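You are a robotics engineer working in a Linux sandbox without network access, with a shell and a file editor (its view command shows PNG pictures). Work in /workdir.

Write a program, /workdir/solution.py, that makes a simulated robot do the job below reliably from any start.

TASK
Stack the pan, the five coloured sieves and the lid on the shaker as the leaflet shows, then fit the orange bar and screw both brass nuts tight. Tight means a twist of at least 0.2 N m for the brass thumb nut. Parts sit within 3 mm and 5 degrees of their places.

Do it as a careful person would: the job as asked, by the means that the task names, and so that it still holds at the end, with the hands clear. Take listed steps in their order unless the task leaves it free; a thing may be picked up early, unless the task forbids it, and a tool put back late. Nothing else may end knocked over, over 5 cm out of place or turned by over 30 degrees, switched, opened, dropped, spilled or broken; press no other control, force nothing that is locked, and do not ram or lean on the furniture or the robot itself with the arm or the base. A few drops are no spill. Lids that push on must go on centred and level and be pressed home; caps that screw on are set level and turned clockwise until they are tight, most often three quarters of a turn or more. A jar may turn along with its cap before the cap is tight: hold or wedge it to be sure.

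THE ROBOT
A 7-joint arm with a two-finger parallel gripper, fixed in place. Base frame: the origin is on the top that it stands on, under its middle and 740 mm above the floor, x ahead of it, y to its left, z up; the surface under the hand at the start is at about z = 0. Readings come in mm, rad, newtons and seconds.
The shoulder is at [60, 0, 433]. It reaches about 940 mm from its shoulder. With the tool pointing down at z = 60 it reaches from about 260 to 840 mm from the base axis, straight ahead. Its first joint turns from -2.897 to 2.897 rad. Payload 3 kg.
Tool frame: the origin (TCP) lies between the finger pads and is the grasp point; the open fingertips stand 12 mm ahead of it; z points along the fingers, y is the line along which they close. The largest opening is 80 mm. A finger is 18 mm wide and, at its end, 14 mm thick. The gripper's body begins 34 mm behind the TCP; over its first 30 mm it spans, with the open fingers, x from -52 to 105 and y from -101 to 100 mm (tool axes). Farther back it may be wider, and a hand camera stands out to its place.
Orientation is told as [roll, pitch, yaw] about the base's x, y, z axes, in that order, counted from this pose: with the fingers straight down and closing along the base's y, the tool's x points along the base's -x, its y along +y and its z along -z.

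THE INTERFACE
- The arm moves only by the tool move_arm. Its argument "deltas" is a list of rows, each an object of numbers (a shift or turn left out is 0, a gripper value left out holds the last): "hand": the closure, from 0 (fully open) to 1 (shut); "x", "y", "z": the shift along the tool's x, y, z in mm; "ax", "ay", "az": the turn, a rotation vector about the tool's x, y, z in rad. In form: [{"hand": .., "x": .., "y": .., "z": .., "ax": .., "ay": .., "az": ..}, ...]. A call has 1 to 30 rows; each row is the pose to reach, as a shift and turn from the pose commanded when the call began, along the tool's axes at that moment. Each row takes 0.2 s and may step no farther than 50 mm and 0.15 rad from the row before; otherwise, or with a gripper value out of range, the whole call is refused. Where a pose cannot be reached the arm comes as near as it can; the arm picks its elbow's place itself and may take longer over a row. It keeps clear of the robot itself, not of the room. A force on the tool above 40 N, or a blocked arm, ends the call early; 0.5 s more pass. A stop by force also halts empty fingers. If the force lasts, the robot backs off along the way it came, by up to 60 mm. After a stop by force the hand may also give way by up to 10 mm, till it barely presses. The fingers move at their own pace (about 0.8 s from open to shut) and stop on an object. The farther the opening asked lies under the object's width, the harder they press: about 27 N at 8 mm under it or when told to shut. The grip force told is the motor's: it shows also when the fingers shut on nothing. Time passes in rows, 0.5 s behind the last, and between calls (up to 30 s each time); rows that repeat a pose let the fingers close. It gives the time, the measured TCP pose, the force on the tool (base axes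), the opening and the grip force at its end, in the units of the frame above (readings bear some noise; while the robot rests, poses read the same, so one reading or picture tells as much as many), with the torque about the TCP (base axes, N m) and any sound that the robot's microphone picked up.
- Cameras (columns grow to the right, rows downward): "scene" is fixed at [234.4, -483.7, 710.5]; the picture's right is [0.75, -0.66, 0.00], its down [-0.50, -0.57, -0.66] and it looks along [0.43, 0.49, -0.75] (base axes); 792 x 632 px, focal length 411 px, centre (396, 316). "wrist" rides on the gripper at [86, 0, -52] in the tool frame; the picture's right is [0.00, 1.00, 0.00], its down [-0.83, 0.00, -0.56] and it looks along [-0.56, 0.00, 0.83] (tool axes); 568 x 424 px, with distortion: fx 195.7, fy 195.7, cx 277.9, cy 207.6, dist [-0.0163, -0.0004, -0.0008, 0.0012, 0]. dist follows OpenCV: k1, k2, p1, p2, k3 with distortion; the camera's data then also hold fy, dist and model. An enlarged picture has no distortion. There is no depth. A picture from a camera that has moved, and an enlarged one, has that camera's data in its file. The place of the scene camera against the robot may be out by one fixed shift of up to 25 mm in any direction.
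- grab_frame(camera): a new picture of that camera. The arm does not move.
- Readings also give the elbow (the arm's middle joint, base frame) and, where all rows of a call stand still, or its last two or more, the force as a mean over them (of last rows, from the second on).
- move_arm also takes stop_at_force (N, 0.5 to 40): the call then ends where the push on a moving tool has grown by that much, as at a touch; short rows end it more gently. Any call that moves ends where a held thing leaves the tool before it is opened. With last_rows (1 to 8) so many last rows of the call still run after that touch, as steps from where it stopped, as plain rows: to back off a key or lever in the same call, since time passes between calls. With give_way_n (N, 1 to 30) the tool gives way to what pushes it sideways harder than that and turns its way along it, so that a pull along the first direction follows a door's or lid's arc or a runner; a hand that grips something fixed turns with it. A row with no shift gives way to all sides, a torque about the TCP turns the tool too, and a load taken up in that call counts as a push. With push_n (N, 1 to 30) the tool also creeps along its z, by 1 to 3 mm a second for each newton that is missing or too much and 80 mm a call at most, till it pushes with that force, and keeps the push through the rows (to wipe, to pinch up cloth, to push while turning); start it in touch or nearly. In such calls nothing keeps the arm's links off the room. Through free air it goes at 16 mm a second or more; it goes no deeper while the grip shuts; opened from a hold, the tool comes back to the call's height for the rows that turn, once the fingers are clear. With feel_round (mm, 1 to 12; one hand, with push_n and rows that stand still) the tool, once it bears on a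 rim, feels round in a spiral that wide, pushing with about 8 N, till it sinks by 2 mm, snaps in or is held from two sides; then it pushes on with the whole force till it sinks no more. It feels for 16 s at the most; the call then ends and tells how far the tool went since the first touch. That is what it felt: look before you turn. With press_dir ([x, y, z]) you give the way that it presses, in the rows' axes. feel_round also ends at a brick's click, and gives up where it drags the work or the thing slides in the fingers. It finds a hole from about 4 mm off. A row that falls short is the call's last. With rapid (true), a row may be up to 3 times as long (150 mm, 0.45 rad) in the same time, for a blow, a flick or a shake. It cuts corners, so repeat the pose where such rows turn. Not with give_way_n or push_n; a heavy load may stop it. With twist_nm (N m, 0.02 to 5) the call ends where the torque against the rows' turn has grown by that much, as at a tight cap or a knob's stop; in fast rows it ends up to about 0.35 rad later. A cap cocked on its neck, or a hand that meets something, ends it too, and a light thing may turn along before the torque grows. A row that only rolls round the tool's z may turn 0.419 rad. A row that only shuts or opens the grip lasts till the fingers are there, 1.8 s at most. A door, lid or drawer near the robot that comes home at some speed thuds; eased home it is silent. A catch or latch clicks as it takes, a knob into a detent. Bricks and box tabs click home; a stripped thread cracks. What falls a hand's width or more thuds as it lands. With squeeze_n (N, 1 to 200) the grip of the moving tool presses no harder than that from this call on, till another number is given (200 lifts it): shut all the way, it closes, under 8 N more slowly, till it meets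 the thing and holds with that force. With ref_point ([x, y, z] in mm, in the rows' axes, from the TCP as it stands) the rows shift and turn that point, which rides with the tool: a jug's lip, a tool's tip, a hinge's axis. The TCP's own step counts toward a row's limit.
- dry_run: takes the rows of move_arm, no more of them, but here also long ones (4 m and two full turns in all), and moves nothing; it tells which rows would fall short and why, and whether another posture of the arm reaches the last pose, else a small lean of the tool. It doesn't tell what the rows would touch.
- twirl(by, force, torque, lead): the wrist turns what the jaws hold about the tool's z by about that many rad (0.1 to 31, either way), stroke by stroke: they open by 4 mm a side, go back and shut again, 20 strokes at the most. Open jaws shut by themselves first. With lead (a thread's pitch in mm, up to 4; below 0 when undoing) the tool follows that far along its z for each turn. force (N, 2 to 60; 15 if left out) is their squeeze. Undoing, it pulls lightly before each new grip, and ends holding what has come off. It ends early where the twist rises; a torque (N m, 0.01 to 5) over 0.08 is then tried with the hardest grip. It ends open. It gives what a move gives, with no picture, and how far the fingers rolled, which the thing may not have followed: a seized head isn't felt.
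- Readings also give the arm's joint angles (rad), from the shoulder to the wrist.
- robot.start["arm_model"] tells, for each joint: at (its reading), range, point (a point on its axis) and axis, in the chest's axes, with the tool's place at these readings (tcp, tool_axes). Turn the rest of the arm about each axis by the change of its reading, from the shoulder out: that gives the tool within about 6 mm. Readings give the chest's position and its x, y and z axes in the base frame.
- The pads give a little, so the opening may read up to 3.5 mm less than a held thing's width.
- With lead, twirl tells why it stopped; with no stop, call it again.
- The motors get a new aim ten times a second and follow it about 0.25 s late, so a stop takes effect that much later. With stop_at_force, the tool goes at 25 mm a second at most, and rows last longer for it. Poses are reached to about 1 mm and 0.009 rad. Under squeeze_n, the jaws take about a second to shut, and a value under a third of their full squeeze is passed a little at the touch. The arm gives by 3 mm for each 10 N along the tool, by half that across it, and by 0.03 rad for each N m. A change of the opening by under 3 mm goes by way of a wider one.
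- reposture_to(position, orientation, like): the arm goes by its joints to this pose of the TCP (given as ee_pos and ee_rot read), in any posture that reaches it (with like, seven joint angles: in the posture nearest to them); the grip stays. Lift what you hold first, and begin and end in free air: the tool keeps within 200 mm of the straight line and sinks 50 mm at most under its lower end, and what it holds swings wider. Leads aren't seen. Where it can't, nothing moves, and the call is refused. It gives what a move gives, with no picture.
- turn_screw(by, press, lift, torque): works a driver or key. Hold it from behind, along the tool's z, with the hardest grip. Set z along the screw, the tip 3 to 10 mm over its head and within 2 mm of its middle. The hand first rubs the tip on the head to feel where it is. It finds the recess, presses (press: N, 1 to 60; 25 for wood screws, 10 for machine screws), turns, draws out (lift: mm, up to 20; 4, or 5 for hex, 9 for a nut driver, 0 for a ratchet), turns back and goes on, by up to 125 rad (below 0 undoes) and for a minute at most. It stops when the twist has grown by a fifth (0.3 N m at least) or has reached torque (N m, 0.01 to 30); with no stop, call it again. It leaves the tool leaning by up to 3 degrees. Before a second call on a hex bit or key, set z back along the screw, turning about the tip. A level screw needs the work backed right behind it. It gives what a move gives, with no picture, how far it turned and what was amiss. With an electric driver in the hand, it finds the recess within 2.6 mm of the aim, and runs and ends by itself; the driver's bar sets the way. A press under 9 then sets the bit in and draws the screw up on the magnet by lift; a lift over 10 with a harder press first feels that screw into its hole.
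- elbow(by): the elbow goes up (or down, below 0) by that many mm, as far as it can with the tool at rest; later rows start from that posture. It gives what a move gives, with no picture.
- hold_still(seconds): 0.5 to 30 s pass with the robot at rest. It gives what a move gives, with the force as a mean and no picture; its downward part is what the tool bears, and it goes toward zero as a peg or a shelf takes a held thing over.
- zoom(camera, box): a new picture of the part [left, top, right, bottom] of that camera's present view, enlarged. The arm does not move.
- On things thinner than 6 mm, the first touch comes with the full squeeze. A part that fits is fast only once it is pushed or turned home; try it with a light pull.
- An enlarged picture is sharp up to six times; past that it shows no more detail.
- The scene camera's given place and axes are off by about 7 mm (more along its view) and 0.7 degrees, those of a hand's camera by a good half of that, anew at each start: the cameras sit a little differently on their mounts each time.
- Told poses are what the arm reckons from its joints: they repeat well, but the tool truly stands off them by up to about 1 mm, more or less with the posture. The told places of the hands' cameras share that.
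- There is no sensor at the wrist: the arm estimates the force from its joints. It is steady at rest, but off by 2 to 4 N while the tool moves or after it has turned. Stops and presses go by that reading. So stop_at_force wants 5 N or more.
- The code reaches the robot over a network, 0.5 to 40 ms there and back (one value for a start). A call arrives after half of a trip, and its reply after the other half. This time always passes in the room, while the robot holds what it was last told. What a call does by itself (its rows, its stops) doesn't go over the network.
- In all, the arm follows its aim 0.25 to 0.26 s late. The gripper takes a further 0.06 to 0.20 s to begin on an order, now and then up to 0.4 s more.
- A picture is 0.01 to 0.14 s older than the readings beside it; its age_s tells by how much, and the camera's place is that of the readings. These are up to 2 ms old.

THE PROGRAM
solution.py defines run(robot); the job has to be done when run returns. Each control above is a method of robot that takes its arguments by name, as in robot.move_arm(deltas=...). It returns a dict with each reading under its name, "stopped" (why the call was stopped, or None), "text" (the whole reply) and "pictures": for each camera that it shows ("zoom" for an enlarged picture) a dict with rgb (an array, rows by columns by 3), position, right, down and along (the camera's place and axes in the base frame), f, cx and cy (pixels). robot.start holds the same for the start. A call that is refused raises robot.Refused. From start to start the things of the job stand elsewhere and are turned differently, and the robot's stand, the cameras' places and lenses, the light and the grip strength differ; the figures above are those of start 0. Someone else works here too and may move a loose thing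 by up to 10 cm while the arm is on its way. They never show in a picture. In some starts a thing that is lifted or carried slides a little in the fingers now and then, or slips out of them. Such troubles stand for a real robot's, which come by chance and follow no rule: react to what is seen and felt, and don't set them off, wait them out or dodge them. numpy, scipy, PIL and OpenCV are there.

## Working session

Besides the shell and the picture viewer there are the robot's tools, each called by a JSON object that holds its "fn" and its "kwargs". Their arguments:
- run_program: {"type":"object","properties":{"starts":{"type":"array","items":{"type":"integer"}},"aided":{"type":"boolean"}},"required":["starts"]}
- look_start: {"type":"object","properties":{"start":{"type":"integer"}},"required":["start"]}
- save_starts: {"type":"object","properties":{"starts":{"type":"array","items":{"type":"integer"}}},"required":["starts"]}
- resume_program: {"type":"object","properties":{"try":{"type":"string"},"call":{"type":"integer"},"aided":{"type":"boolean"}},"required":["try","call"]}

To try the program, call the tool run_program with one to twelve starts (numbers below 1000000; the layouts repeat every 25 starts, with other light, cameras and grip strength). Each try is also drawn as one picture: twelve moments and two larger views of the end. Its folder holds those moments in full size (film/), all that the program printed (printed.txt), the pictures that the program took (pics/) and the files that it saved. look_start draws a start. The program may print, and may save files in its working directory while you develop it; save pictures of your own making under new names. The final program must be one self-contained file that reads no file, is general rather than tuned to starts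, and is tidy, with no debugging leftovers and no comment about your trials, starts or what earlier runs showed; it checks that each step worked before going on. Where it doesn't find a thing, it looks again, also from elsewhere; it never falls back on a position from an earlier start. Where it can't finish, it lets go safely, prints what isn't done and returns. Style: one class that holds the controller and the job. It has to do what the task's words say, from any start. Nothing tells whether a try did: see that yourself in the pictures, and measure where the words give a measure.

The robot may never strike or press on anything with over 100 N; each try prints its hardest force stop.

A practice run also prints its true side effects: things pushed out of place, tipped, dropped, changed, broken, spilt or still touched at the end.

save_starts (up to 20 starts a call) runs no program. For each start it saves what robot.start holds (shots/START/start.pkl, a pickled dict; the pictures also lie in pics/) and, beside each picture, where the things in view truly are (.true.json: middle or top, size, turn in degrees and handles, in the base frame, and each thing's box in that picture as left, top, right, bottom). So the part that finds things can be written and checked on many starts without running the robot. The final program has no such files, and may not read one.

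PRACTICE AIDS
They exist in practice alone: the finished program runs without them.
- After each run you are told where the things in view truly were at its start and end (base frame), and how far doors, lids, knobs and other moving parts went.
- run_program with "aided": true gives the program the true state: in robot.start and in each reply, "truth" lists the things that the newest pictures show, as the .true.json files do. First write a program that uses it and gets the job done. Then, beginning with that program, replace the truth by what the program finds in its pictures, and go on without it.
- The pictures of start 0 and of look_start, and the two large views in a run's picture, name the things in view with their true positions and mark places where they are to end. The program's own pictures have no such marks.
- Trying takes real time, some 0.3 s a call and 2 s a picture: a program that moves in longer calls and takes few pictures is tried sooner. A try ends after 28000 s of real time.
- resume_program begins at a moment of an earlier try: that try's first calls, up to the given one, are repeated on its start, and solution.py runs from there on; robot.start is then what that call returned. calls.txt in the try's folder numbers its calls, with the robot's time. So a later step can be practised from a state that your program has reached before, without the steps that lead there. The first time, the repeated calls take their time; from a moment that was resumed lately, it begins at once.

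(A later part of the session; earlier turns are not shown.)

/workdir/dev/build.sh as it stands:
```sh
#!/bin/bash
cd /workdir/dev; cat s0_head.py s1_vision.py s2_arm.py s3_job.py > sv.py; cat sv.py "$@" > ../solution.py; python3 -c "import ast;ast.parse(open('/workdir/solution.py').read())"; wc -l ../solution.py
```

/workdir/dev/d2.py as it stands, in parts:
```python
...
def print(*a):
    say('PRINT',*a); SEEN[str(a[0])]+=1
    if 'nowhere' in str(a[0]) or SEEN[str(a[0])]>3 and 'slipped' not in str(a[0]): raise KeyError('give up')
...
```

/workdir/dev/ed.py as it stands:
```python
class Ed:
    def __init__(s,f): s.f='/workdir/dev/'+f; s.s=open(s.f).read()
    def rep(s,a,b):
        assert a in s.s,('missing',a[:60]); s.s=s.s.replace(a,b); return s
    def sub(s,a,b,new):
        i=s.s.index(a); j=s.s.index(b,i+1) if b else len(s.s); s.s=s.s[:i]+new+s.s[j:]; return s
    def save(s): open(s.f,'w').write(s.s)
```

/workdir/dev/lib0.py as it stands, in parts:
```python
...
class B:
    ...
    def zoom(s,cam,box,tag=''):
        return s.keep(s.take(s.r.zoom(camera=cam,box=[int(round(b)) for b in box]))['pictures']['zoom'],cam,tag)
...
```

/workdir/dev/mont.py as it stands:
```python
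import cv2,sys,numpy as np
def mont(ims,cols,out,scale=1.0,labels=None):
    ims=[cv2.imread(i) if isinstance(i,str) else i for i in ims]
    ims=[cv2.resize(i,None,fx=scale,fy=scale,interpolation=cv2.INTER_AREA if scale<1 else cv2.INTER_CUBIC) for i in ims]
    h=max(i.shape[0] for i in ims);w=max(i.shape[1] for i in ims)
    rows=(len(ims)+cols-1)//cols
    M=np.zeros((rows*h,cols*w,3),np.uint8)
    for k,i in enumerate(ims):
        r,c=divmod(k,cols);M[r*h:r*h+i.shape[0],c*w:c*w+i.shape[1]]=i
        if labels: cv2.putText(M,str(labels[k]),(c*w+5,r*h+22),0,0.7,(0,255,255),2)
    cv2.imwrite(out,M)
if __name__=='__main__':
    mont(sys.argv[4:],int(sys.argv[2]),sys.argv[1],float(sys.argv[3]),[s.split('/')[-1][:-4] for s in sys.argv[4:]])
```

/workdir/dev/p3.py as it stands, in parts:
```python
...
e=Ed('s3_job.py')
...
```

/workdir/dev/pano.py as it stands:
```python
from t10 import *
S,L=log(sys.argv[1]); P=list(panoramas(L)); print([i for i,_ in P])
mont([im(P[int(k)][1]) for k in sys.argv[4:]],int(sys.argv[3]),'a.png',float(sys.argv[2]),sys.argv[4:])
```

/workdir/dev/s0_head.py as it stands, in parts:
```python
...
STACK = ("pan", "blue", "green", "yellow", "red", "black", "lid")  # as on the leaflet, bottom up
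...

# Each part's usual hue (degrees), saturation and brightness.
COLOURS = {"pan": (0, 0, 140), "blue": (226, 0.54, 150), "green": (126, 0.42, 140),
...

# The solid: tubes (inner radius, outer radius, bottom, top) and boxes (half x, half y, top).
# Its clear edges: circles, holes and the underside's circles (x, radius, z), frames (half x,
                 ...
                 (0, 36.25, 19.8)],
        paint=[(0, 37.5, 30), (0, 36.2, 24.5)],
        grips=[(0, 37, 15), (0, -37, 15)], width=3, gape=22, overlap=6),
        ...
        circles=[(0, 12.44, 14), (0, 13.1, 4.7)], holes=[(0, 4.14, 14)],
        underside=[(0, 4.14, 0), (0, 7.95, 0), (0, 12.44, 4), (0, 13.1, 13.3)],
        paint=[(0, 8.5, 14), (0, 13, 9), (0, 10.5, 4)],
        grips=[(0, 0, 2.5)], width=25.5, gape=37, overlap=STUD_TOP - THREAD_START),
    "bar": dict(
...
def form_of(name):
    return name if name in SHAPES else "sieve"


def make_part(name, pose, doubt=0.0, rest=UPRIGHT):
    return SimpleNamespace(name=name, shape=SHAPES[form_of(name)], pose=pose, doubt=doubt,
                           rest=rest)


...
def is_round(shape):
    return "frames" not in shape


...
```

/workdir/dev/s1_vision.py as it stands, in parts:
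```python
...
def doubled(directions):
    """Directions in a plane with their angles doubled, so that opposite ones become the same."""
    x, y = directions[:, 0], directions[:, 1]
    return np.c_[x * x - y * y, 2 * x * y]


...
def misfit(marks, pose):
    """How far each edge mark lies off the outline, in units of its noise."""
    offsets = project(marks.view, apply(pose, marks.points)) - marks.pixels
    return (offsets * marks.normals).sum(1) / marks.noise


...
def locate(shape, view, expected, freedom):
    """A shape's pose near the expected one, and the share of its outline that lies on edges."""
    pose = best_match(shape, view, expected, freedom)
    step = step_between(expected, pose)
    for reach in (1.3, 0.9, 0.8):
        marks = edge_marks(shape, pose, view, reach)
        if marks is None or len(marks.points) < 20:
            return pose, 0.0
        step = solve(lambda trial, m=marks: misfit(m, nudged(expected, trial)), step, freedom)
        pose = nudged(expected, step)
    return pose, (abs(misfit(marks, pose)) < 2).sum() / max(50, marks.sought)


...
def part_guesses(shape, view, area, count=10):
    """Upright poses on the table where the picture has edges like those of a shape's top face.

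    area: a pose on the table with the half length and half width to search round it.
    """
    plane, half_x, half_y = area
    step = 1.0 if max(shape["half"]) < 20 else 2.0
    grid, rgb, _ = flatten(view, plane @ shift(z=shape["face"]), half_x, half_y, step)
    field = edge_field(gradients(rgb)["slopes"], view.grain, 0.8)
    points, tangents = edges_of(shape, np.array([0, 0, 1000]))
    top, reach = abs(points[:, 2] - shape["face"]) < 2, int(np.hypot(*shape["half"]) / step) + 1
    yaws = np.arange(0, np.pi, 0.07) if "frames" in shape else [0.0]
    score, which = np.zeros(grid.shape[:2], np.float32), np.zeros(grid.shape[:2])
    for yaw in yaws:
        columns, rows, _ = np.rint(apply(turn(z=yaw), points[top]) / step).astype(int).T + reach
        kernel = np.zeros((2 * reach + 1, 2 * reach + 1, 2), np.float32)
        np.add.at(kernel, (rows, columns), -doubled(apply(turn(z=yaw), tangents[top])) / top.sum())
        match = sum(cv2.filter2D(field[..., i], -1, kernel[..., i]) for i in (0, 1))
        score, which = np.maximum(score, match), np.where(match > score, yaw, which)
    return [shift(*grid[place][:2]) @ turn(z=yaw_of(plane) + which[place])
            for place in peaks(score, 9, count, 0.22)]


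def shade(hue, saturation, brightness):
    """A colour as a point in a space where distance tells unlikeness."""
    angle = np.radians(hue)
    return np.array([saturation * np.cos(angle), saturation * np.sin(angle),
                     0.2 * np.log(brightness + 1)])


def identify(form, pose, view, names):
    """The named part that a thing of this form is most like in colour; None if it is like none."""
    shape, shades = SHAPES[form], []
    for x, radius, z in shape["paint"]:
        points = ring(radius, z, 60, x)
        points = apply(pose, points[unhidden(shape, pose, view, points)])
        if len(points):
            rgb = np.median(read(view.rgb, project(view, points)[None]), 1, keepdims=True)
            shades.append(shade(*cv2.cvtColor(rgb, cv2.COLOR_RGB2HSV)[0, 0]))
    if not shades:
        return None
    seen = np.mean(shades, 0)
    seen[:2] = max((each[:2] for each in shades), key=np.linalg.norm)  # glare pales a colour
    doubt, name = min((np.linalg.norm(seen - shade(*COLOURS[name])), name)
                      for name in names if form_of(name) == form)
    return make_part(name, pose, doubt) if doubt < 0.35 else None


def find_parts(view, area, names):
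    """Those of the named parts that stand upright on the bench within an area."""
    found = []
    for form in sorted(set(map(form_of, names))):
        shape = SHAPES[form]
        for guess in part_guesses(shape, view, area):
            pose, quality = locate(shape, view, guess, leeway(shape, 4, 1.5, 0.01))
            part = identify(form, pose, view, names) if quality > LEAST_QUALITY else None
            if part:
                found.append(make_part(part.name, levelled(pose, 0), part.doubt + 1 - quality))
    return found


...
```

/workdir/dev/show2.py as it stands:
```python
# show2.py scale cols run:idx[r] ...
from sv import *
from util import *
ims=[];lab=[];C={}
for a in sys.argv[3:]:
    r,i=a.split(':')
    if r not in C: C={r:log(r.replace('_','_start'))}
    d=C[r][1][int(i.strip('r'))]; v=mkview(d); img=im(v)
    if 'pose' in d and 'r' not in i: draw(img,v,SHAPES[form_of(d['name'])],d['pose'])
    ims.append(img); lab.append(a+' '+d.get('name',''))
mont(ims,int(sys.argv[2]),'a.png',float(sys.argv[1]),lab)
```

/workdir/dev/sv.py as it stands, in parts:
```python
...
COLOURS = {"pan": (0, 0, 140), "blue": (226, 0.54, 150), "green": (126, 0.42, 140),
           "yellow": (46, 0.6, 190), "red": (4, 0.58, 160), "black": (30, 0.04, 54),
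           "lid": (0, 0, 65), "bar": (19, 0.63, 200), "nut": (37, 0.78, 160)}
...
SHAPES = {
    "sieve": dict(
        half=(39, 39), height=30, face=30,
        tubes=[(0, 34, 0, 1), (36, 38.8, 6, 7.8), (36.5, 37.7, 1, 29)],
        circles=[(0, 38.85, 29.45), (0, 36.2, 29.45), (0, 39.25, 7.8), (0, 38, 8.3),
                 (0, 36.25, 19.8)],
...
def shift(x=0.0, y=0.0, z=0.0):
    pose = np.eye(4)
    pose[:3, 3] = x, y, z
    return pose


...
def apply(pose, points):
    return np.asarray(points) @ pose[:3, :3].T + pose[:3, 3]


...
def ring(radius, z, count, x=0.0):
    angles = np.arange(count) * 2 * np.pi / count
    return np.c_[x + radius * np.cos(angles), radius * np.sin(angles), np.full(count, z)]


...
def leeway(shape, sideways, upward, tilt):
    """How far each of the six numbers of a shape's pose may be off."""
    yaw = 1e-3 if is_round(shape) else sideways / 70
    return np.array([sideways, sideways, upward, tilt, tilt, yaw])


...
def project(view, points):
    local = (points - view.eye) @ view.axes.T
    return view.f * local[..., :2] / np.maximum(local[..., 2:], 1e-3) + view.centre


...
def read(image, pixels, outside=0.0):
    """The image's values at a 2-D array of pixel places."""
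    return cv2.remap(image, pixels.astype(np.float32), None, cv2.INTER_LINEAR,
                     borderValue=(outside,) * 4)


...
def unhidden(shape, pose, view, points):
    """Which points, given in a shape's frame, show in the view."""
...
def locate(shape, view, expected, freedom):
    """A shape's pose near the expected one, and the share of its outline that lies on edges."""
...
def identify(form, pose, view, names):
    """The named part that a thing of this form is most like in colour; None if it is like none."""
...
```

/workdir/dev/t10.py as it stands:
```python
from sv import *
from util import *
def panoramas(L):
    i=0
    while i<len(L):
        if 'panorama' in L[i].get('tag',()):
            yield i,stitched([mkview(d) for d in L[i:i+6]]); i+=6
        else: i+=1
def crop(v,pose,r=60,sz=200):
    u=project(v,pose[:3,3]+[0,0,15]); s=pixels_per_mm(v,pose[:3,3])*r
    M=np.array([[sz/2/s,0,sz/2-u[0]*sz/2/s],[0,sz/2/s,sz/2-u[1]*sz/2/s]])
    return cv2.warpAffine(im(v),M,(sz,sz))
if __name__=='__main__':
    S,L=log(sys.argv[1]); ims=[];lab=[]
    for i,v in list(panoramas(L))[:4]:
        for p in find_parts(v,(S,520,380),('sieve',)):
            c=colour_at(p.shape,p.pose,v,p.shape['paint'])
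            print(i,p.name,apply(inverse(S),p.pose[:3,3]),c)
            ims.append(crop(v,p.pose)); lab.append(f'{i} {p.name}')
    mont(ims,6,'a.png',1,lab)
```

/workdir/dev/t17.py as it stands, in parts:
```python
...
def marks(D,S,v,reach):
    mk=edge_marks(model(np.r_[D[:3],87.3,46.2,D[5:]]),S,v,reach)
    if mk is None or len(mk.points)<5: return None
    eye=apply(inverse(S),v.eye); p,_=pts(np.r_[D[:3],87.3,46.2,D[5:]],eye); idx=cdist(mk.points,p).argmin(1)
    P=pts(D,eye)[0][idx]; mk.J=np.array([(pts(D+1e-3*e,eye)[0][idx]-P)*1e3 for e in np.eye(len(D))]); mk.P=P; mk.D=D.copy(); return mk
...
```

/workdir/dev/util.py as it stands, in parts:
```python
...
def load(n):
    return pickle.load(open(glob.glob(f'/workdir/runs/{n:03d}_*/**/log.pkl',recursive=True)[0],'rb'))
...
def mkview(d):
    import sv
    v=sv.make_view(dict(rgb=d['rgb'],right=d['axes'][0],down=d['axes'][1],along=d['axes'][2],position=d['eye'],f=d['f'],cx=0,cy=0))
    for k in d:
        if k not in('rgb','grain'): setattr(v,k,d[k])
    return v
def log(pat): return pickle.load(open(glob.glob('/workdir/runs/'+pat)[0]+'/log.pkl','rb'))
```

```bash
cd /workdir/runs; cat > ../dev/w.sh <<'EOF'
#!/bin/bash
awk -v a=$2 -v b=$3 '$1>=a && $1<=b' /workdir/runs/${1/_/_start}/out.txt | grep -v ' route\| mv ' | cut -c1-${4:-170}
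EOF
chmod +x ../dev/w.sh; w=../dev/w.sh; $w 034_22 0 300 300; tail -1 034_start22/out.txt; grep 'bearings\|survey' 030_start22/out.txt | head -2 | cut -c1-300; echo; $w 034_3 321 368; echo;  $w 034_7 353 1014; echo; $w 034_20 244 475; echo; $w 034_4 538 570;  $w 034_4 710 780
```

```text
  29.1  bearings mount [ 3.09 -2.87 -4.37 -6.51 -1.22 -5.73] drift [0.04 0.  ] q 0.88 (0.0,0.0,0.0|z 0.000,-0.000,1.0|x 0)
  29.1 FIT pan
  66.5  survey 103.2s blue(-112.1,119.6,0.0) red(-134.8,-81.0,0.0) bar(162.8,-127.5,0.0) green(253.2,-43.7,0.0) lid(228.8,63.7,0.0) yellow(65.5,155.2,0.0) black(322.1,-183.7,0.0) black(-328.0,148.3,0.0) nut(195.3,185.5,0.0) nut(314.1,57.6,0.0) leaflet [ 52. 311. 132.] clutter 928
  66.5  plan plan_delivery 1.2s ('9.9', '(0.0,-162.0,113.0|z -0.000,0.000,-1.0|x -0)', '(0.0,-37.0,83.0|z -0.000,0.000,-1.0|x -0)', '[-1.    0.41  0.14  2.6  -0.39  0.14 -2.84]')
  87.4   meas 35 look_at_seat/find pan q0.27 (-2.9,-2.0,33.1|z 0.252,-0.189,0.9|x 1) d [-2.9 -2.  -7.9]
 175.6   exam 89 search pan q0.58 True (-101.8,124.0,21.0|z -0.068,-0.375,0.9|x -2) d [-3.8 30.  21. ]
 206.7  plan plan_grasp 0.9s ('18.3', '(-88.4,124.2,105.4|z 0.068,0.375,-0.9|x -30)', '(-85.0,143.0,59.1|z 0.068,0.375,-0.9|x -30)', '[-0.78  0.63  0.54  2.66 -0.03 -0.31 -2.14]')
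 251.7   exam 114 approach pan q0.99 False (-112.1,119.2,0.0|z 0.000,0.000,1.0|x -1) d [-11.4 -12.4 -16.9]
 251.7 PRINT Setback: the pan isn't where it was seen
 256.7 FIT pan
 292.9  survey 117.7s blue(-112.3,119.2,0.0) lid(229.1,63.7,0.0) green(253.4,-43.9,0.0) red(-134.5,-81.4,0.0) bar(162.7,-127.2,0.0) yellow(65.5,154.9,0.0) black(322.2,-183.7,0.0) black(-327.7,147.9,0.0) nut(195.1,185.2,0.0) nut(314.0,57.5,0.0) leaflet [ 52. 311. 132.] clutter 902
 292.9  plan plan_delivery 1.0s ('9.9', '(0.0,-162.0,113.0|z -0.000,0.000,-1.0|x -0)', '(0.0,-37.0,83.0|z -0.000,0.000,-1.0|x -0)', '[-1.    0.41  0.14  2.6  -0.39  0.14 -2.84]')
 452.3 END grip 0 real 1331 shaker [ 470.06 -180.16] -45.0
  30.1  bearings mount [ 2.93 -2.9  -4.37 -6.72 -0.45 -7.81] drift [-0.95 -0.61] q 0.89 (-1.0,-0.6,0.6|z 0.000,-0.000,1.0|x 0)
  32.7  survey 42.5s red(-135.0,-80.6,0.0) lid(229.0,64.7,0.0) bar(162.4,-126.7,0.0) yellow(65.0,156.0,0.0) blue(-112.7,120.5,0.0) green(253.1,-42.4,0.0) pan(321.1,-182.8,0.0) black(-327.6,148.1,0.0) nut(195.2,185.8,0.0) nut(314.2,57.9,0.0) leaflet [ 52. 311. 132.] clutter 898

 321.9 PRINT Setback: TEST lid slipped at y -15
 323.9 FIT lid
 350.1  survey 70.2s bar(-27.0,132.1,0.0) nut(238.2,-51.5,0.0) nut(113.2,160.2,0.0) leaflet [-46. 311. 132.] clutter 935
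 350.1  plan plan_delivery 0.6s ('2.2', '(0.1,-125.1,254.0|z 0.000,0.000,-1.0|x -165)', '(0.1,-0.1,224.0|z 0.000,0.000,-1.0|x -165)', '[-0.55 -0.05 -0.14  2.66 -0.01  0.5
 362.9   meas 95 look_at_seat/find lid q0.26 (-1.7,-2.2,180.7|z -0.049,0.182,1.0|x 0) d [-1.8 -2.1 -4.3]
 367.3   exam 113 search lid q0.91 True (115.1,303.2,19.2|z -0.061,0.676,0.7|x 2) d [ -6.9 -30.8  19.2]
 367.3  plan plan_grasp 0.8s None
 367.3  plan plan_touch 1.2s None
 367.3 PRINT Setback: the hand can't get at the lid

 353.1 PRINT Setback: TEST black slipped at y -19
 355.4 FIT black
 388.0  survey 97.4s lid(144.9,112.8,0.0) bar(-104.7,-98.4,0.0) nut(130.8,-52.7,0.0) nut(209.9,-17.7,0.0) leaflet [ 30. 287. 132.] clutter 939
 388.0  plan plan_delivery 0.6s ('3.2', '(0.0,-88.1,233.0|z 0.000,-0.000,-1.0|x 180)', '(0.0,36.9,203.0|z 0.000,-0.000,-1.0|x 180)', '[-0.49  0.03 -0.12  2.65  0.01  0.46
 402.9   meas 102 look_at_seat/find black q0.44 (-3.8,-11.4,163.5|z 0.061,-0.225,1.0|x 0) d [ -3.8 -11.2   2.5]
 565.2   exam 185 search black q0.84 True (-379.8,-95.5,18.6|z -0.465,-0.454,0.8|x -5) d [30.2 22.5 18.6]
 565.2  plan plan_grasp 3.2s None
 565.2  plan plan_touch 4.1s None
 565.2  plan plan_touch 1.6s None
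 565.2 PRINT Setback: the hand can't get at the black
 619.2 FIT black
 660.1  survey 86.9s lid(144.5,113.1,0.0) bar(-104.6,-98.1,0.0) bar(285.7,-13.6,0.0) nut(130.5,-52.7,0.0) leaflet [ 30. 287. 132.] clutter 965
 660.1  plan plan_delivery 0.2s ('3.2', '(0.0,-88.1,233.0|z 0.000,-0.000,-1.0|x 180)', '(0.0,36.9,203.0|z 0.000,-0.000,-1.0|x 180)', '[-0.49  0.03 -0.12  2.65  0.01  0.46
 676.5   meas 210 look_at_seat/find black q0.36 (-6.6,-11.3,164.3|z 0.128,-0.218,1.0|x 1) d [ -6.6 -11.2   3.3]
 681.5   exam 237 search black q0.60 True (-18.1,310.1,8.4|z -0.031,0.655,0.8|x 1) d [ -0.1 -33.9   8.4]
 849.9   exam 289 search black q0.57 True (5.6,-103.1,17.1|z 0.333,-0.206,0.9|x 2) d [-10.4  24.9  17.1]
 922.8  plan plan_grasp 1.1s None
 922.8  plan plan_touch 1.4s None
 922.8  plan plan_touch 1.1s ('199.8', '(-106.2,365.1,62.2|z 0.253,-0.750,-0.6|x -100)', '(-92.9,332.9,26.4|z 0.253,-0.750,-0.6|x -100)', '[ 0.56  1.29 -0.24  1.03 -0.31 
1013.2 PRINT Setback: there is no clear way for the arm

 244.9 PRINT Setback: TEST blue slipped at y -50
 247.1 FIT blue
 275.9  survey 65.1s bar(-28.5,106.5,0.0) red(-144.3,-117.9,0.0) green(239.1,-56.5,0.0) yellow(-2.9,-141.3,0.0) lid(192.4,78.1,0.0) black(-324.6,133.9,0.0) nut(131.6,-206
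 275.9  plan plan_delivery 0.5s ('4.2', '(0.2,-162.3,137.0|z -0.000,0.000,-1.0|x -0)', '(0.2,-37.3,107.0|z -0.000,0.000,-1.0|x -0)', '[-0.77  0.4  -0.01  2.47  0.01  0.27
 293.5   meas 106 look_at_seat/find blue q0.38 (7.8,-3.7,55.1|z -0.014,-0.035,1.0|x -0) d [ 7.6 -3.5 -9.9]
 474.4 PRINT Setback: the blue is nowhere to be seen
 474.4 CRASH Traceback (most recent call last):
 474.4 END grip 28.3 real 1335 shaker [ 505.91 -215.  ] -44.8

 538.6   NOTE set_fingers (-30.8,-91.5,269.1|z 0.006,0.002,-1.0|x 0) [-0.1, 1.3, -2.1] 34.6 
 538.6 PRINT Setback: TEST bar slipped at y -92
 540.8 FIT bar
 543.8  survey 24.2s bar(-2.0,-90.4,0.0) nut(178.2,166.4,0.0) nut(75.7,115.7,0.0) leaflet [ -2. 323. 132.] clutter 802
 543.8  plan plan_grasp 1.5s None
 543.8  plan plan_touch 10.6s ('24.3', '(-41.0,-90.3,74.0|z 0.000,0.000,-1.0|x -111)', '(-41.0,-90.3,24.0|z 0.000,0.000,-1.0|x -111)', '[-0.6   0.51  0.    2.67 -0.   -0.
 557.1   exam 161 approach bar q0.97 True (-1.4,-90.2,0.0|z 0.000,0.000,1.0|x -0) d [0.5 0.2 0. ]
 557.1  plan plan_slide 0.2s ('17.2', '(50.5,-142.5,24.0|z 0.000,0.000,-1.0|x -111)', '(-40.4,-90.1,24.0|z 0.000,0.000,-1.0|x -111)', '[-0.94  0.76  0.08  2.3  -0.6   0.1
 557.1  plan plan_grasp 0.2s ('15.9', '(89.5,-142.7,64.5|z 0.000,-0.000,-1.0|x 180)', '(89.5,-142.7,14.5|z 0.000,-0.000,-1.0|x 180)', '[-1.09  0.7   0.25  2.23 -0.63  0.2
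 567.3   NOTE move (-11.5,-106.1,24.3|z -0.002,0.001,-1.0|x -111) [-1.7, -0.1, -0.3] 0.0 stopped in row 2: the force on the tool passed its limit at 40 N (the readings ar
 567.3 PRINT Setback: the bar caught on something
 569.9 FIT bar
 710.1   NOTE set_fingers (74.4,-14.4,270.8|z 0.002,0.007,-1.0|x 120) [0.4, -0.8, 0.8] 37.0 
 710.1 PRINT Setback: TEST nut slipped at y -14
 712.1 FIT nut
 716.9  survey 14.3s nut(90.0,-112.6,0.0) leaflet [ -2. 323. 132.] clutter 800
 716.9  plan plan_grasp 2.0s ('14.3', '(90.0,-112.6,64.5|z -0.000,0.000,-1.0|x -45)', '(90.0,-112.6,14.5|z -0.000,0.000,-1.0|x -45)', '[-1.3   0.78  0.49  2.18 -0.98  0.4
 724.5   exam 205 approach nut q0.84 True (90.8,-112.3,14.0|z 0.000,0.000,-1.0|x -180) d [ 0.8  0.3 14. ]
 724.5  plan plan_grasp 0.9s ('266.0', '(90.8,-112.3,67.3|z -0.717,-0.000,-0.7|x -180)', '(90.8,-112.3,17.3|z -0.717,-0.000,-0.7|x -180)', '[-0.76  0.98  0.07  1.55  0.  
 733.3   exam 206 approach nut q0.81 True (90.8,-112.5,14.0|z 0.000,0.000,-1.0|x -180) d [-0.  -0.2  0. ]
 738.9  plan set_down 3.5s ('14.2', '(100.0,-140.0,66.6|z -0.382,0.142,-0.9|x -20)', '(100.0,-140.0,16.6|z -0.382,0.142,-0.9|x -20)', '[-0.96  0.78  0.18  1.94  0.01  0.8
 743.2   NOTE travel (93.8,-120.3,109.0|z -0.441,-0.267,-0.9|x -148) [0.2, -0.1, -3.5] 25.7 stopped: the force on the tool passed its limit at 40 N (the readings are from
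 743.2 PRINT Setback: the force on the tool passed its limit at 40 N (the readings are from after the stop); the commanded pose is now the measured one
 744.1 FIT nut
 744.1  plan set_down 2.6s ('16.6', '(100.0,-140.0,66.6|z -0.382,0.142,-0.9|x -20)', '(100.0,-140.0,16.6|z -0.382,0.142,-0.9|x -20)', '[-0.96  0.78  0.18  1.94  0.01  0.8
 755.9  plan plan_grasp 0.7s ('12.3', '(100.0,-140.0,64.5|z -0.000,0.000,-1.0|x -20)', '(100.0,-140.0,14.5|z -0.000,0.000,-1.0|x -20)', '[-1.1   0.72  0.27  2.2  -0.64  0
 761.0   exam 207 approach nut q0.85 True (103.0,-140.0,13.5|z -0.923,0.384,0.0|x 157) d [-2.8 -1.1 13.5]
 761.0  plan plan_grasp 0.1s ('124.0', '(94.7,-136.5,66.6|z 0.273,-0.114,-1.0|x -23)', '(94.7,-136.5,16.6|z 0.273,-0.114,-1.0|x -23)', '[-0.4   0.74 -0.38  2.34 -0.55 -0.
 767.3   exam 208 approach nut q0.89 True (103.1,-140.3,13.5|z -0.923,0.384,0.0|x 157) d [-0.   0.3 -0.2]
 772.6  plan set_down 2.0s ('13.9', '(100.0,-140.0,66.6|z -0.382,0.142,-0.9|x -20)', '(100.0,-140.0,16.6|z -0.382,0.142,-0.9|x -20)', '[-0.96  0.78  0.18  1.94  0.01  0.8
 778.8   NOTE move (100.2,-139.4,42.4|z -0.380,0.145,-0.9|x -20) [0.1, 1.5, 0.5] 0.0 stopped in row 2: the held thing left the tool; the commanded pose is now the measure
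 778.8 PRINT Setback: the nut slipped out of the fingers
```

```bash
cd /workdir/dev; awk '$2>555 && $2<570 || $2>736 && $2<745' ../runs/034_start4/calls.txt; awk '$1>=724 && $1<=744 || $1>=543 && $1<=568' ../runs/034_start4/out.txt | grep 'route\|posture\| mv\|plan' | cut -c1-220; python3 pano.py 034_start20 0.1 1 0 | tail -1; python3 - <<'EOF'
from util import *
S,L=log('034_start20')
print([(i,d['tag'][0]) for i,d in enumerate(L) if 244<d['t']<300][:40])
EOF
python3 show2.py 0.6 3 034_20:85 034_20:91 034_20:97 034_20:103 034_3:113 034_7:185
```

```text
403 555.8 s reposture_to
404 557.1 s reposture_to
405 557.1 s zoom
406 559.0 s move_arm
407 561.5 s move_arm
408 562.4 s move_arm
409 563.1 s move_arm
410 563.8 s move_arm
411 565.1 s move_arm
412 567.3 s move_arm
413 569.0 s move_arm
414 569.9 s move_arm
543 736.5 s move_arm
544 738.0 s move_arm
545 738.9 s move_arm
546 741.3 s reposture_to
547 743.2 s reposture_to
548 744.1 s move_arm
 543.8  plan plan_grasp 1.5s None
 543.8  plan plan_touch 10.6s ('24.3', '(-41.0,-90.3,74.0|z 0.000,0.000,-1.0|x -111)', '(-41.0,-90.3,24.0|z 0.000,0.000,-1.0|x -111)', '[-0.6   0.51  0.    2.67 -0.   -0.04 -1.01]')
 553.7   route 2.0s (0.0,-130.0,200.0|z 0.000,0.000,-1.0|x -118)
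 557.1  plan plan_slide 0.2s ('17.2', '(50.5,-142.5,24.0|z 0.000,0.000,-1.0|x -111)', '(-40.4,-90.1,24.0|z 0.000,0.000,-1.0|x -111)', '[-0.94  0.76  0.08  2.3  -0.6   0.1  -0.68]')
 557.1  plan plan_grasp 0.2s ('15.9', '(89.5,-142.7,64.5|z 0.000,-0.000,-1.0|x 180)', '(89.5,-142.7,14.5|z 0.000,-0.000,-1.0|x 180)', '[-1.09  0.7   0.25  2.23 -0.63  0.27  0.5 ]')
 565.1    mv slide_clear [-0.5 -0.3 -2.2 -0.   0.  -2.5] [-0.2, -1.0, 8.4] 0.0
 567.3    mv slide_clear [-11.2  71.   -2.8  -2.    0.   -2.5] [-1.7, -0.1, -0.3] 0.0
 724.5  plan plan_grasp 0.9s ('266.0', '(90.8,-112.3,67.3|z -0.717,-0.000,-0.7|x -180)', '(90.8,-112.3,17.3|z -0.717,-0.000,-0.7|x -180)', '[-0.76  0.98  0.07  1.55  0.    1.41  0.08]')
 727.8   route 2.4s (125.0,-240.0,110.0|z -0.000,0.000,-1.0|x 167)
 738.9  plan set_down 3.5s ('14.2', '(100.0,-140.0,66.6|z -0.382,0.142,-0.9|x -20)', '(100.0,-140.0,16.6|z -0.382,0.142,-0.9|x -20)', '[-0.96  0.78  0.18  1.94  0.01  0.83 -2.82]')
 738.9   route 1.3s (90.4,-112.6,130.0|z -0.717,-0.000,-0.7|x -180)
[11, 20, 26, 32, 38, 45, 65, 82, 88, 94, 100, 107, 131, 156, 179]
[(82, 'panorama'), (83, 'panorama'), (84, 'panorama'), (85, 'panorama'), (86, 'panorama'), (87, 'panorama'), (88, 'panorama'), (89, 'panorama'), (90, 'panorama'), (91, 'panorama'), (92, 'panorama'), (93, 'panorama'), (94, 'panorama'), (95, 'panorama'), (96, 'panorama'), (97, 'panorama'), (98, 'panorama'), (99, 'panorama'), (100, 'panorama'), (101, 'panorama'), (102, 'panorama'), (103, 'panorama'), (104, 'panorama'), (105, 'panorama'), (106, 'look_at_seat'), (107, 'panorama'), (108, 'panorama'), (109, 'panorama'), (110, 'panorama'), (111, 'panorama'), (112, 'panorama'), (113, 'examine'), (114, 'examine'), (115, 'examine'), (116, 'examine'), (117, 'examine'), (118, 'examine'), (119, 'examine'), (120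, 'examine'), (121, 'examine')]
```

View /workdir/dev/a.png

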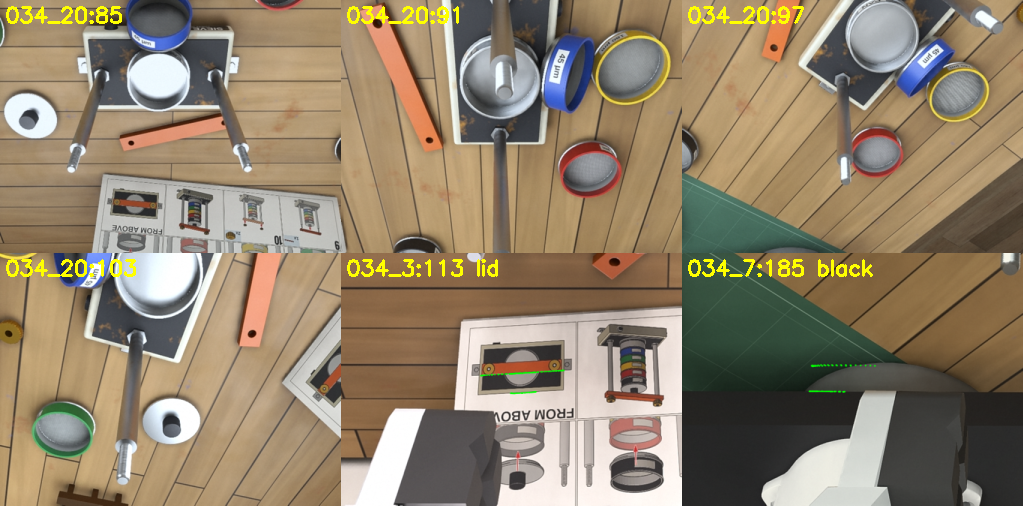

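```bash
cd /workdir && cat > solution.py <<'EOF'
import numpy as np,cv2
def run(robot):
    s=robot.start; print(s['joint angles'],s['ee_pos'],s['force'])
    p=robot.grab_frame(camera='scene')['pictures']['scene']
    d=np.array(s['ee_pos'])+[30,30,90]-p['position']; u=p['f']*np.array([d@p['right'],d@p['down']])/(d@p['along'])+[p['cx'],p['cy']]
    z=robot.zoom(camera='scene',box=[int(u[0]-180),int(u[1]-170),int(u[0]+180),min(631,int(u[1]+130))])['pictures']['zoom']
    cv2.imwrite('z.png',z['rgb'][...,::-1])
EOF
```

```text
(no output)
```

{"fn": "resume_program", "kwargs": {"try": "034_start4", "call": 412}}

```text
start 4: the program ran to its end; ended at 567 s after 2 calls; force stops 1, the hardest at 40 N; side effects: sv bar is still touched; picture: runs/035_start4/film.png
truly, at the start (base frame, mm): sieve pan middle [656.0, -262.0, 15.0], turned 130.0 degrees; blue sieve middle [224.0, -12.0, 15.0], turned -100.0 degrees; green sieve middle [457.0, -389.0, 15.0], turned -21.0 degrees; yellow sieve middle [373.0, -292.0, 15.0], turned -139.0 degrees; red sieve middle [293.0, -186.0, 15.0], turned 179.0 degrees; black sieve middle [327.0, 111.0, 15.0], turned 165.0 degrees; sieve lid middle [568.0, -430.0, 14.0], turned 46.0 degrees; clamp bar middle [448.0, -24.0, 6.0], turned -21.0 degrees; brass thumb nut middle [605.0, -152.0, 7.0], turned 29.0 degrees; brass thumb nut middle [714.0, -189.0, 7.0], turned -69.0 degrees
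truly, at the end (base frame, mm): sieve pan middle [471.0, -180.0, 51.0], turned 24.0 degrees; blue sieve middle [472.0, -180.0, 75.0], turned -85.0 degrees; green sieve middle [471.0, -180.0, 99.0], turned 70.0 degrees; yellow sieve middle [470.0, -180.0, 123.0], turned -48.0 degrees; red sieve middle [470.0, -180.0, 147.0], turned 97.0 degrees; black sieve middle [470.0, -179.0, 171.0], turned 46.0 degrees; sieve lid middle [470.0, -180.0, 194.0], turned -133.0 degrees; clamp bar middle [413.0, -273.0, 6.0], turned -45.0 degrees; brass thumb nut middle [605.0, -152.0, 7.0], turned 29.0 degrees; brass thumb nut middle [714.0, -189.0, 7.0], turned -69.0 degrees; bearing bar middle [737.0, -433.0, 15.0], turned -45.0 degrees; bearing bar middle [771.0, -467.0, 15.0], turned -45.0 degrees; sieve leaflet middle [718.0, 64.0, 133.0], turned -47.0 degrees
[-0.653, 0.705, -0.003, 2.51, -0.049, -0.07, -1.021] [387.0, -247.0, 24.3] [-1.7, -0.1, -0.3]
```

{"fn": "resume_program", "kwargs": {"try": "034_start4", "call": 547}}

```text
start 4: the program ran to its end; ended at 748 s after 2 calls; force stops 1, the hardest at 40 N; side effects: sv nut0 on the floor; picture: runs/036_start4/film.png
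truly, at the start (base frame, mm): sieve pan middle [656.0, -262.0, 15.0], turned 130.0 degrees; blue sieve middle [224.0, -12.0, 15.0], turned -100.0 degrees; green sieve middle [457.0, -389.0, 15.0], turned -21.0 degrees; yellow sieve middle [373.0, -292.0, 15.0], turned -139.0 degrees; red sieve middle [293.0, -186.0, 15.0], turned 179.0 degrees; black sieve middle [327.0, 111.0, 15.0], turned 165.0 degrees; sieve lid middle [568.0, -430.0, 14.0], turned 46.0 degrees; clamp bar middle [448.0, -24.0, 6.0], turned -21.0 degrees; brass thumb nut middle [605.0, -152.0, 7.0], turned 29.0 degrees; brass thumb nut middle [714.0, -189.0, 7.0], turned -69.0 degrees
truly, at the end (base frame, mm): sieve pan middle [471.0, -180.0, 51.0], turned 24.0 degrees; blue sieve middle [472.0, -180.0, 75.0], turned -85.0 degrees; green sieve middle [471.0, -180.0, 99.0], turned 70.0 degrees; red sieve middle [470.0, -180.0, 147.0], turned 97.0 degrees; black sieve middle [470.0, -179.0, 171.0], turned 46.0 degrees; sieve lid middle [470.0, -180.0, 194.0], turned -133.0 degrees; clamp bar middle [471.0, -181.0, 214.0], turned -45.0 degrees; brass thumb nut middle [587.0, -370.0, 7.0], turned -96.0 degrees; bearing bar middle [737.0, -433.0, 15.0], turned -45.0 degrees; bearing bar middle [771.0, -467.0, 15.0], turned -45.0 degrees; black thumb nut middle [838.0, -385.0, 7.0], turned -45.0 degrees; drip pan middle [813.0, -552.0, 9.0], turned -45.0 degrees; black thumb nut middle [880.0, -343.0, 7.0], turned -45.0 degrees
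[-0.974, 0.78, 0.192, 1.937, 0.003, 0.833, -2.815] [442.2, -350.2, 66.9] [-1.7, -1.2, -8.2]
```

```bash
cd /workdir/dev && cat t10.py | head -20; ls -d ../runs/0[12]*_* | sed 's/.*\///' | tr '\n' ' '; du -sh ../runs; df -h /workdir | tail -1
```

```text
from sv import *
from util import *
def panoramas(L):
    i=0
    while i<len(L):
        if 'panorama' in L[i].get('tag',()):
            yield i,stitched([mkview(d) for d in L[i:i+6]]); i+=6
        else: i+=1
def crop(v,pose,r=60,sz=200):
    u=project(v,pose[:3,3]+[0,0,15]); s=pixels_per_mm(v,pose[:3,3])*r
    M=np.array([[sz/2/s,0,sz/2-u[0]*sz/2/s],[0,sz/2/s,sz/2-u[1]*sz/2/s]])
    return cv2.warpAffine(im(v),M,(sz,sz))
if __name__=='__main__':
    S,L=log(sys.argv[1]); ims=[];lab=[]
    for i,v in list(panoramas(L))[:4]:
        for p in find_parts(v,(S,520,380),('sieve',)):
            c=colour_at(p.shape,p.pose,v,p.shape['paint'])
            print(i,p.name,apply(inverse(S),p.pose[:3,3]),c)
            ims.append(crop(v,p.pose)); lab.append(f'{i} {p.name}')
    mont(ims,6,'a.png',1,lab)
010_start175 011_start175 012_start175 013_start175 014_start175 015_start1 015_start2 015_start3 016_start1 017_start26 018_start1 019_start0 019_start1 019_start16 019_start3 020_start1 021_start1 022_start1 023_start1 024_start10 024_start16 024_start17 024_start19 024_start2 024_start20 024_start4 024_start8 025_start1 026_start11 026_start12 026_start13 026_start14 026_start17 026_start19 026_start2 026_start5 026_start6 026_start7 026_start8 026_start9 027_start14 027_start15 027_start18 027_start19 027_start2 027_start5 028_start12 028_start14 028_start15 028_start18 028_start19 028_start2 028_start21 028_start5 029_start14 029_start15 029_start17 029_start5 029_start6 029_start8 8.8G	../runs
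/dev/vda        252G   11G   71G  13% /
```

```bash
cd /workdir/dev && cat > t27.py <<'EOF'
from t10 import *
import json
seen=set(); ims=[];lab=[]; data=[]
for d in sorted(glob.glob('../runs/0[23]*_start*'))[::-1]:
    k=int(d.split('start')[1])
    if k in seen or int(d[8:11]) not in(24,26,28,29,30,33,34): continue
    try: S,L=pickle.load(open(d+'/log.pkl','rb')); i,v=next(panoramas(L))
    except Exception as e: continue
    seen.add(k)
    th=json.load(open(glob.glob(f'/workdir/shots/{k%25}/pics/*scene*.true.json')[0]))['things']; row=[]
    for nm in('sieve pan','black sieve'):
        c=[e for e in th if e['name']==nm]
        if not c: continue
        sh=SHAPES['sieve']; pose,q=locate(sh,v,shift(*c[0]['centre'][:2]),leeway(sh,5,1.5,.01)); f=[]
        for r,z in((37.5,30),(36.2,24.5),(38,18),(36.2,14),(15,7)):
            p=ring(r,z,60); p=apply(pose,p[unhidden(sh,pose,v,p)])
            f.append(np.median(read(v.rgb,project(v,p)[None])[0].max(1)) if len(p) else np.nan)
        p=identify('sieve',pose,v,list(COLOURS)); row.append(f"{nm[:9]} q{q:.2f} {np.round(f)} {p and p.name} {p and p.doubt:.2f}")
        ims.append(crop(v,pose,50,100)); lab.append(str(k))
    print(k,*row)
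mont(ims,10,'a.png',1,lab)
EOF
python3 t27.py
```

```text
7 sieve pan q0.72 [245. 119. 115.  91. 249.] pan 0.12 black sie q0.74 [ 88.  42.  52. 108. 175.] black 0.12
4 sieve pan q0.65 [253. 154. 120. 123. 255.] pan 0.09 black sie q0.80 [ 94.  43.  78. 104. 165.] black 0.08
3 sieve pan q0.71 [148.  93. 101.  84. 109.] pan 0.07 black sie q0.73 [ 66.  68.  77.  88. 117.] black 0.06
22 sieve pan q0.67 [109.  89. 134.  93. 106.] black 0.19 black sie q0.73 [ 84.  34.  69.  92. 148.] black 0.22
21 sieve pan q0.77 [207. 140. 159. 104. 159.] pan 0.06 black sie q0.64 [164.  57.  70. 124. 237.] black 0.18
20 sieve pan q0.76 [160. 108. 108. 100. 155.] pan 0.11 black sie q0.79 [116.  53.  85. 132. 203.] black 0.15
15 sieve pan q0.71 [211.  89.  83.  76. 219.] pan 0.04 black sie q0.62 [ 56.  28.  46.  74. 125.] black 0.12
10 sieve pan q0.65 [241. 146. 143. 108. 255.] pan 0.06 black sie q0.69 [117.  45.  46. 111. 177.] black 0.14
9 sieve pan q0.67 [255. 127. 132. 107. 255.] pan 0.06 black sie q0.78 [ 94.  45.  75. 114. 181.] black 0.05
6 sieve pan q0.77 [197. 102. 107.  96. 177.] pan 0.08 black sie q0.68 [ 69.  42.  79.  78. 126.] black 0.08
5 sieve pan q0.65 [235. 135. 111. 100. 255.] pan 0.06 black sie q0.68 [107.  39.  59.  92. 167.] black 0.15
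16 sieve pan q0.65 [245. 121. 118.  90. 255.] pan 0.05 black sie q0.76 [118.  41.  80.  96. 178.] black 0.13
13 sieve pan q0.67 [244. 126. 132. 103. 255.] pan 0.08 black sie q0.67 [139.  53.  60. 114. 201.] black 0.11
12 sieve pan q0.67 [182.  98.  96.  86. 169.] pan 0.06 black sie q0.75 [ 74.  32.  64.  78. 114.] black 0.17
24 sieve pan q0.71 [235. 132. 143. 113. 255.] pan 0.08 black sie q0.76 [103.  52.  67. 125. 200.] black 0.13
23 sieve pan q0.70 [194. 108. 106.  98. 185.] pan 0.15 black sie q0.86 [ 78. 100.  nan 126. 169.] black 0.18
2 sieve pan q0.68 [183. 102. 134.  83. 154.] pan 0.06 black sie q0.76 [73. 36. 71. 79. 96.] black 0.16
19 sieve pan q0.66 [239. 118. 112.  87. 246.] pan 0.05 black sie q0.71 [101.  48.  79. 115. 185.] black 0.07
18 sieve pan q0.63 [181.  99. 133.  80. 219.] pan 0.14 black sie q0.78 [ 85.  33.  41.  78. 126.] black 0.17
1 sieve pan q0.66 [229. 105.  91.  92. 216.] pan 0.09 black sie q0.70 [ 71.  33.  54.  80. 130.] black 0.07
8 sieve pan q0.67 [253. 144. 132. 113. 255.] pan 0.08 black sie q0.73 [ 97.  49.  54. 114. 186.] black 0.11
17 sieve pan q0.73 [217.  95. 107.  85. 230.] pan 0.05 black sie q0.70 [ 98.  38.  44. 101. 156.] black 0.15
14 sieve pan q0.65 [197.  86.  97.  77. 224.] pan 0.05 black sie q0.72 [ 82.  95.  77. 106. 186.] pan 0.10
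11 sieve pan q0.60 [228. 124. 114.  86. 253.] pan 0.11 black sie q0.64 [101.  38.  72.  96. 151.] black 0.28
```

View /workdir/dev/a.png

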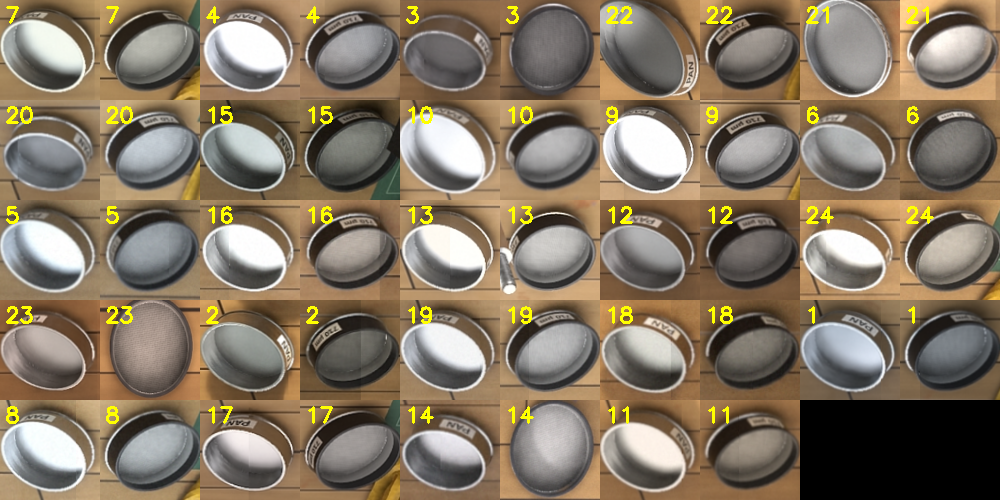

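```bash
cd /workdir/dev && python3 - <<'EOF'
from ed import Ed
e=Ed('s0_head.py')
e.rep('''        paint=[(0, 37.5, 30), (0, 36.2, 24.5)],''','''        paint=[(0, 37.5, 30), (0, 36.2, 24.5)], steel=[(0, 24, 7), (0, 36.2, 14)],''')
e.rep('''        underside=[(0, 4.14, 0), (0, 7.95, 0), (0, 12.44, 4), (0, 13.1, 13.3)],
''','''        underside=[(0, 4.14, 0), (0, 7.95, 0), (0, 12.44, 4), (0, 13.1, 13.3)],
        posts=[(0, 13.1, 5.5, 12.5), (0, 7.95, 0.5, 3.5)],
''').save()
e=Ed('s1_vision.py')
e.sub('def identify(','def find_parts(','''def shades_along(circles, shape, pose, view):
    """The colour of each of a shape's circles that shows in the view."""
    shades = []
    for x, radius, z in circles:
        points = ring(radius, z, 60, x)
        points = apply(pose, points[unhidden(shape, pose, view, points)])
        if len(points):
            rgb = np.median(read(view.rgb, project(view, points)[None]), 1, keepdims=True)
            shades.append(shade(*cv2.cvtColor(rgb / STEEL_BRIGHTNESS, cv2.COLOR_RGB2HSV)[0, 0]))
    return np.array(shades)


def identify(form, pose, view, names):
    """The named part that a thing of this form is most like in colour; None if it is like none."""
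    shape = SHAPES[form]
    paint, steel = (shades_along(shape.get(key, ()), shape, pose, view) for key in ("paint", "steel"))
    if not len(paint):
        return None
    chroma = max(paint[:, :2], key=np.linalg.norm)  # glare pales a colour
    seen = np.r_[chroma, paint[:, 2].mean() - (steel[:, 2].mean() if len(steel) else 0)]
    doubt, name = min((np.linalg.norm(seen - shade(*COLOURS[name])), name)
                      for name in names if form_of(name) == form)
    return make_part(name, pose, doubt) if doubt < 0.35 else None


''')
e.rep("0.2 * np.log(brightness + 1)","0.2 * np.log(brightness + 0.01)")
e.rep("shift(*grid[place][:2]) @","shift(*grid[place][:2], plane[2, 3]) @")
e.rep('''    return pose, (abs(misfit(marks, pose)) < 2).sum() / max(50, marks.sought)
''','''    normals = marks.normals[abs(misfit(marks, pose)) < 2]
    if is_round(shape) and np.linalg.norm(doubled(normals).sum(0)) > 0.8 * len(normals):
        return pose, 0.0  # seen edge-on, its circles fit any straight line
    return pose, len(normals) / max(50, marks.sought)
''').save()
e=Ed('s0_head.py')
e.sub("# Each part's usual hue","# The solid:",'''# Each part's usual hue (degrees), saturation and brightness compared with that of bare steel.
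STEEL_BRIGHTNESS = 150
COLOURS = {"pan": (30, 0.05, 1.1), "blue": (226, 0.54, 1.0), "green": (126, 0.42, 1.0),
           "yellow": (46, 0.6, 1.3), "red": (4, 0.58, 1.1), "black": (30, 0.05, 0.5),
           "lid": (0, 0, 0.43), "bar": (19, 0.63, 1.35), "nut": (37, 0.78, 1.05)}

''').save()
EOF
./build.sh d2.py; cat > t28.py <<'EOF'
from t10 import *
import json
R={}
def add(kind,nm,pose,v):
    sh=SHAPES['sieve']; p,s=(shades_along(sh[k],sh,pose,v) for k in('paint','steel')); c=max(p[:,:2],key=np.linalg.norm); r=identify('sieve',pose,v,list(COLOURS))
    R.setdefault((nm,kind),[]).append([(np.degrees(np.arctan2(c[1],c[0]))+30)%360-30,np.hypot(*c),np.exp(5*(p[:,2].mean()-s[:,2].mean())),r.doubt if r and r.name==nm else 9])
for d in sorted(glob.glob('../runs/0[23]*_start*'))[::-1]:
    k=int(d.split('start')[1])
    if int(d[8:11]) not in(26,28,29,30,33,34): continue
    try: S,L=pickle.load(open(d+'/log.pkl','rb')); i,v=next(panoramas(L))
    except Exception as e: continue
    th=json.load(open(glob.glob(f'/workdir/shots/{k%25}/pics/*scene*.true.json')[0]))['things']
    for e in th:
        nm='pan' if e['name']=='sieve pan' else e['name'].split()[0] if e['name'].endswith(' sieve') else None
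        if nm:
            sh=SHAPES['sieve']; pose,q=locate(sh,v,shift(*e['centre'][:2]),leeway(sh,5,1.5,.01))
            if q>.55: add('far',nm,pose,v)
            else: print(d[8:],nm,round(q,2),end='; ')
    for x in L:
        if x.get('name') in STACK[:6] and x['quality']>.7 and 'pick_up' in x['tag'] and d!='../runs/034_start22': add('near',x['name'],x['pose'],mkview(x))
print()
for k in sorted(R): print(k,len(R[k]),*np.percentile(R[k],[0,50,100],axis=0).T)
EOF
python3 t28.py
```

```text
1627 ../solution.py

('black', 'far') 48 [-14.86  30.21 322.7 ] [0.04 0.12 0.32] [0.44 0.55 0.71] [0.02 0.11 0.27]
('black', 'near') 39 [ -3.5   30.43 315.67] [0.03 0.08 0.29] [0.4  0.48 0.67] [0.01 0.07 0.24]
('blue', 'far') 48 [222.82 227.78 231.69] [0.54 0.61 0.66] [1.13 1.27 1.61] [0.05 0.09 0.13]
('blue', 'near') 59 [222.08 226.01 228.96] [0.54 0.66 0.74] [1.09 1.41 2.19] [0.05 0.14 0.21]
('green', 'far') 48 [119.51 129.28 138.49] [0.39 0.48 0.56] [1.02 1.17 1.61] [0.02 0.09 0.18]
('green', 'near') 53 [122.4  130.64 139.21] [0.47 0.54 0.6 ] [0.91 1.14 1.59] [0.06 0.14 0.22]
('pan', 'far') 48 [  5.86  37.5  299.89] [0.02 0.06 0.19] [0.98 1.14 1.36] [0.01 0.06 0.16]
('pan', 'near') 49 [-11.64  41.94 270.51] [0.02 0.06 0.15] [0.86 1.02 1.18] [0.01 0.07 0.19]
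('red', 'far') 48 [1.15 3.   6.03] [0.56 0.65 0.75] [1.2  1.39 1.74] [0.04 0.09 0.18]
('red', 'near') 54 [0.45 3.24 5.1 ] [0.64 0.72 0.82] [1.18 1.37 2.03] [0.06 0.15 0.25]
('yellow', 'far') 48 [40.11 43.97 56.77] [0.52 0.7  0.86] [1.32 1.6  1.98] [0.03 0.12 0.27]
('yellow', 'near') 43 [39.62 43.04 47.48] [0.72 0.81 0.87] [1.38 1.64 2.07] [0.12 0.22 0.28]
```

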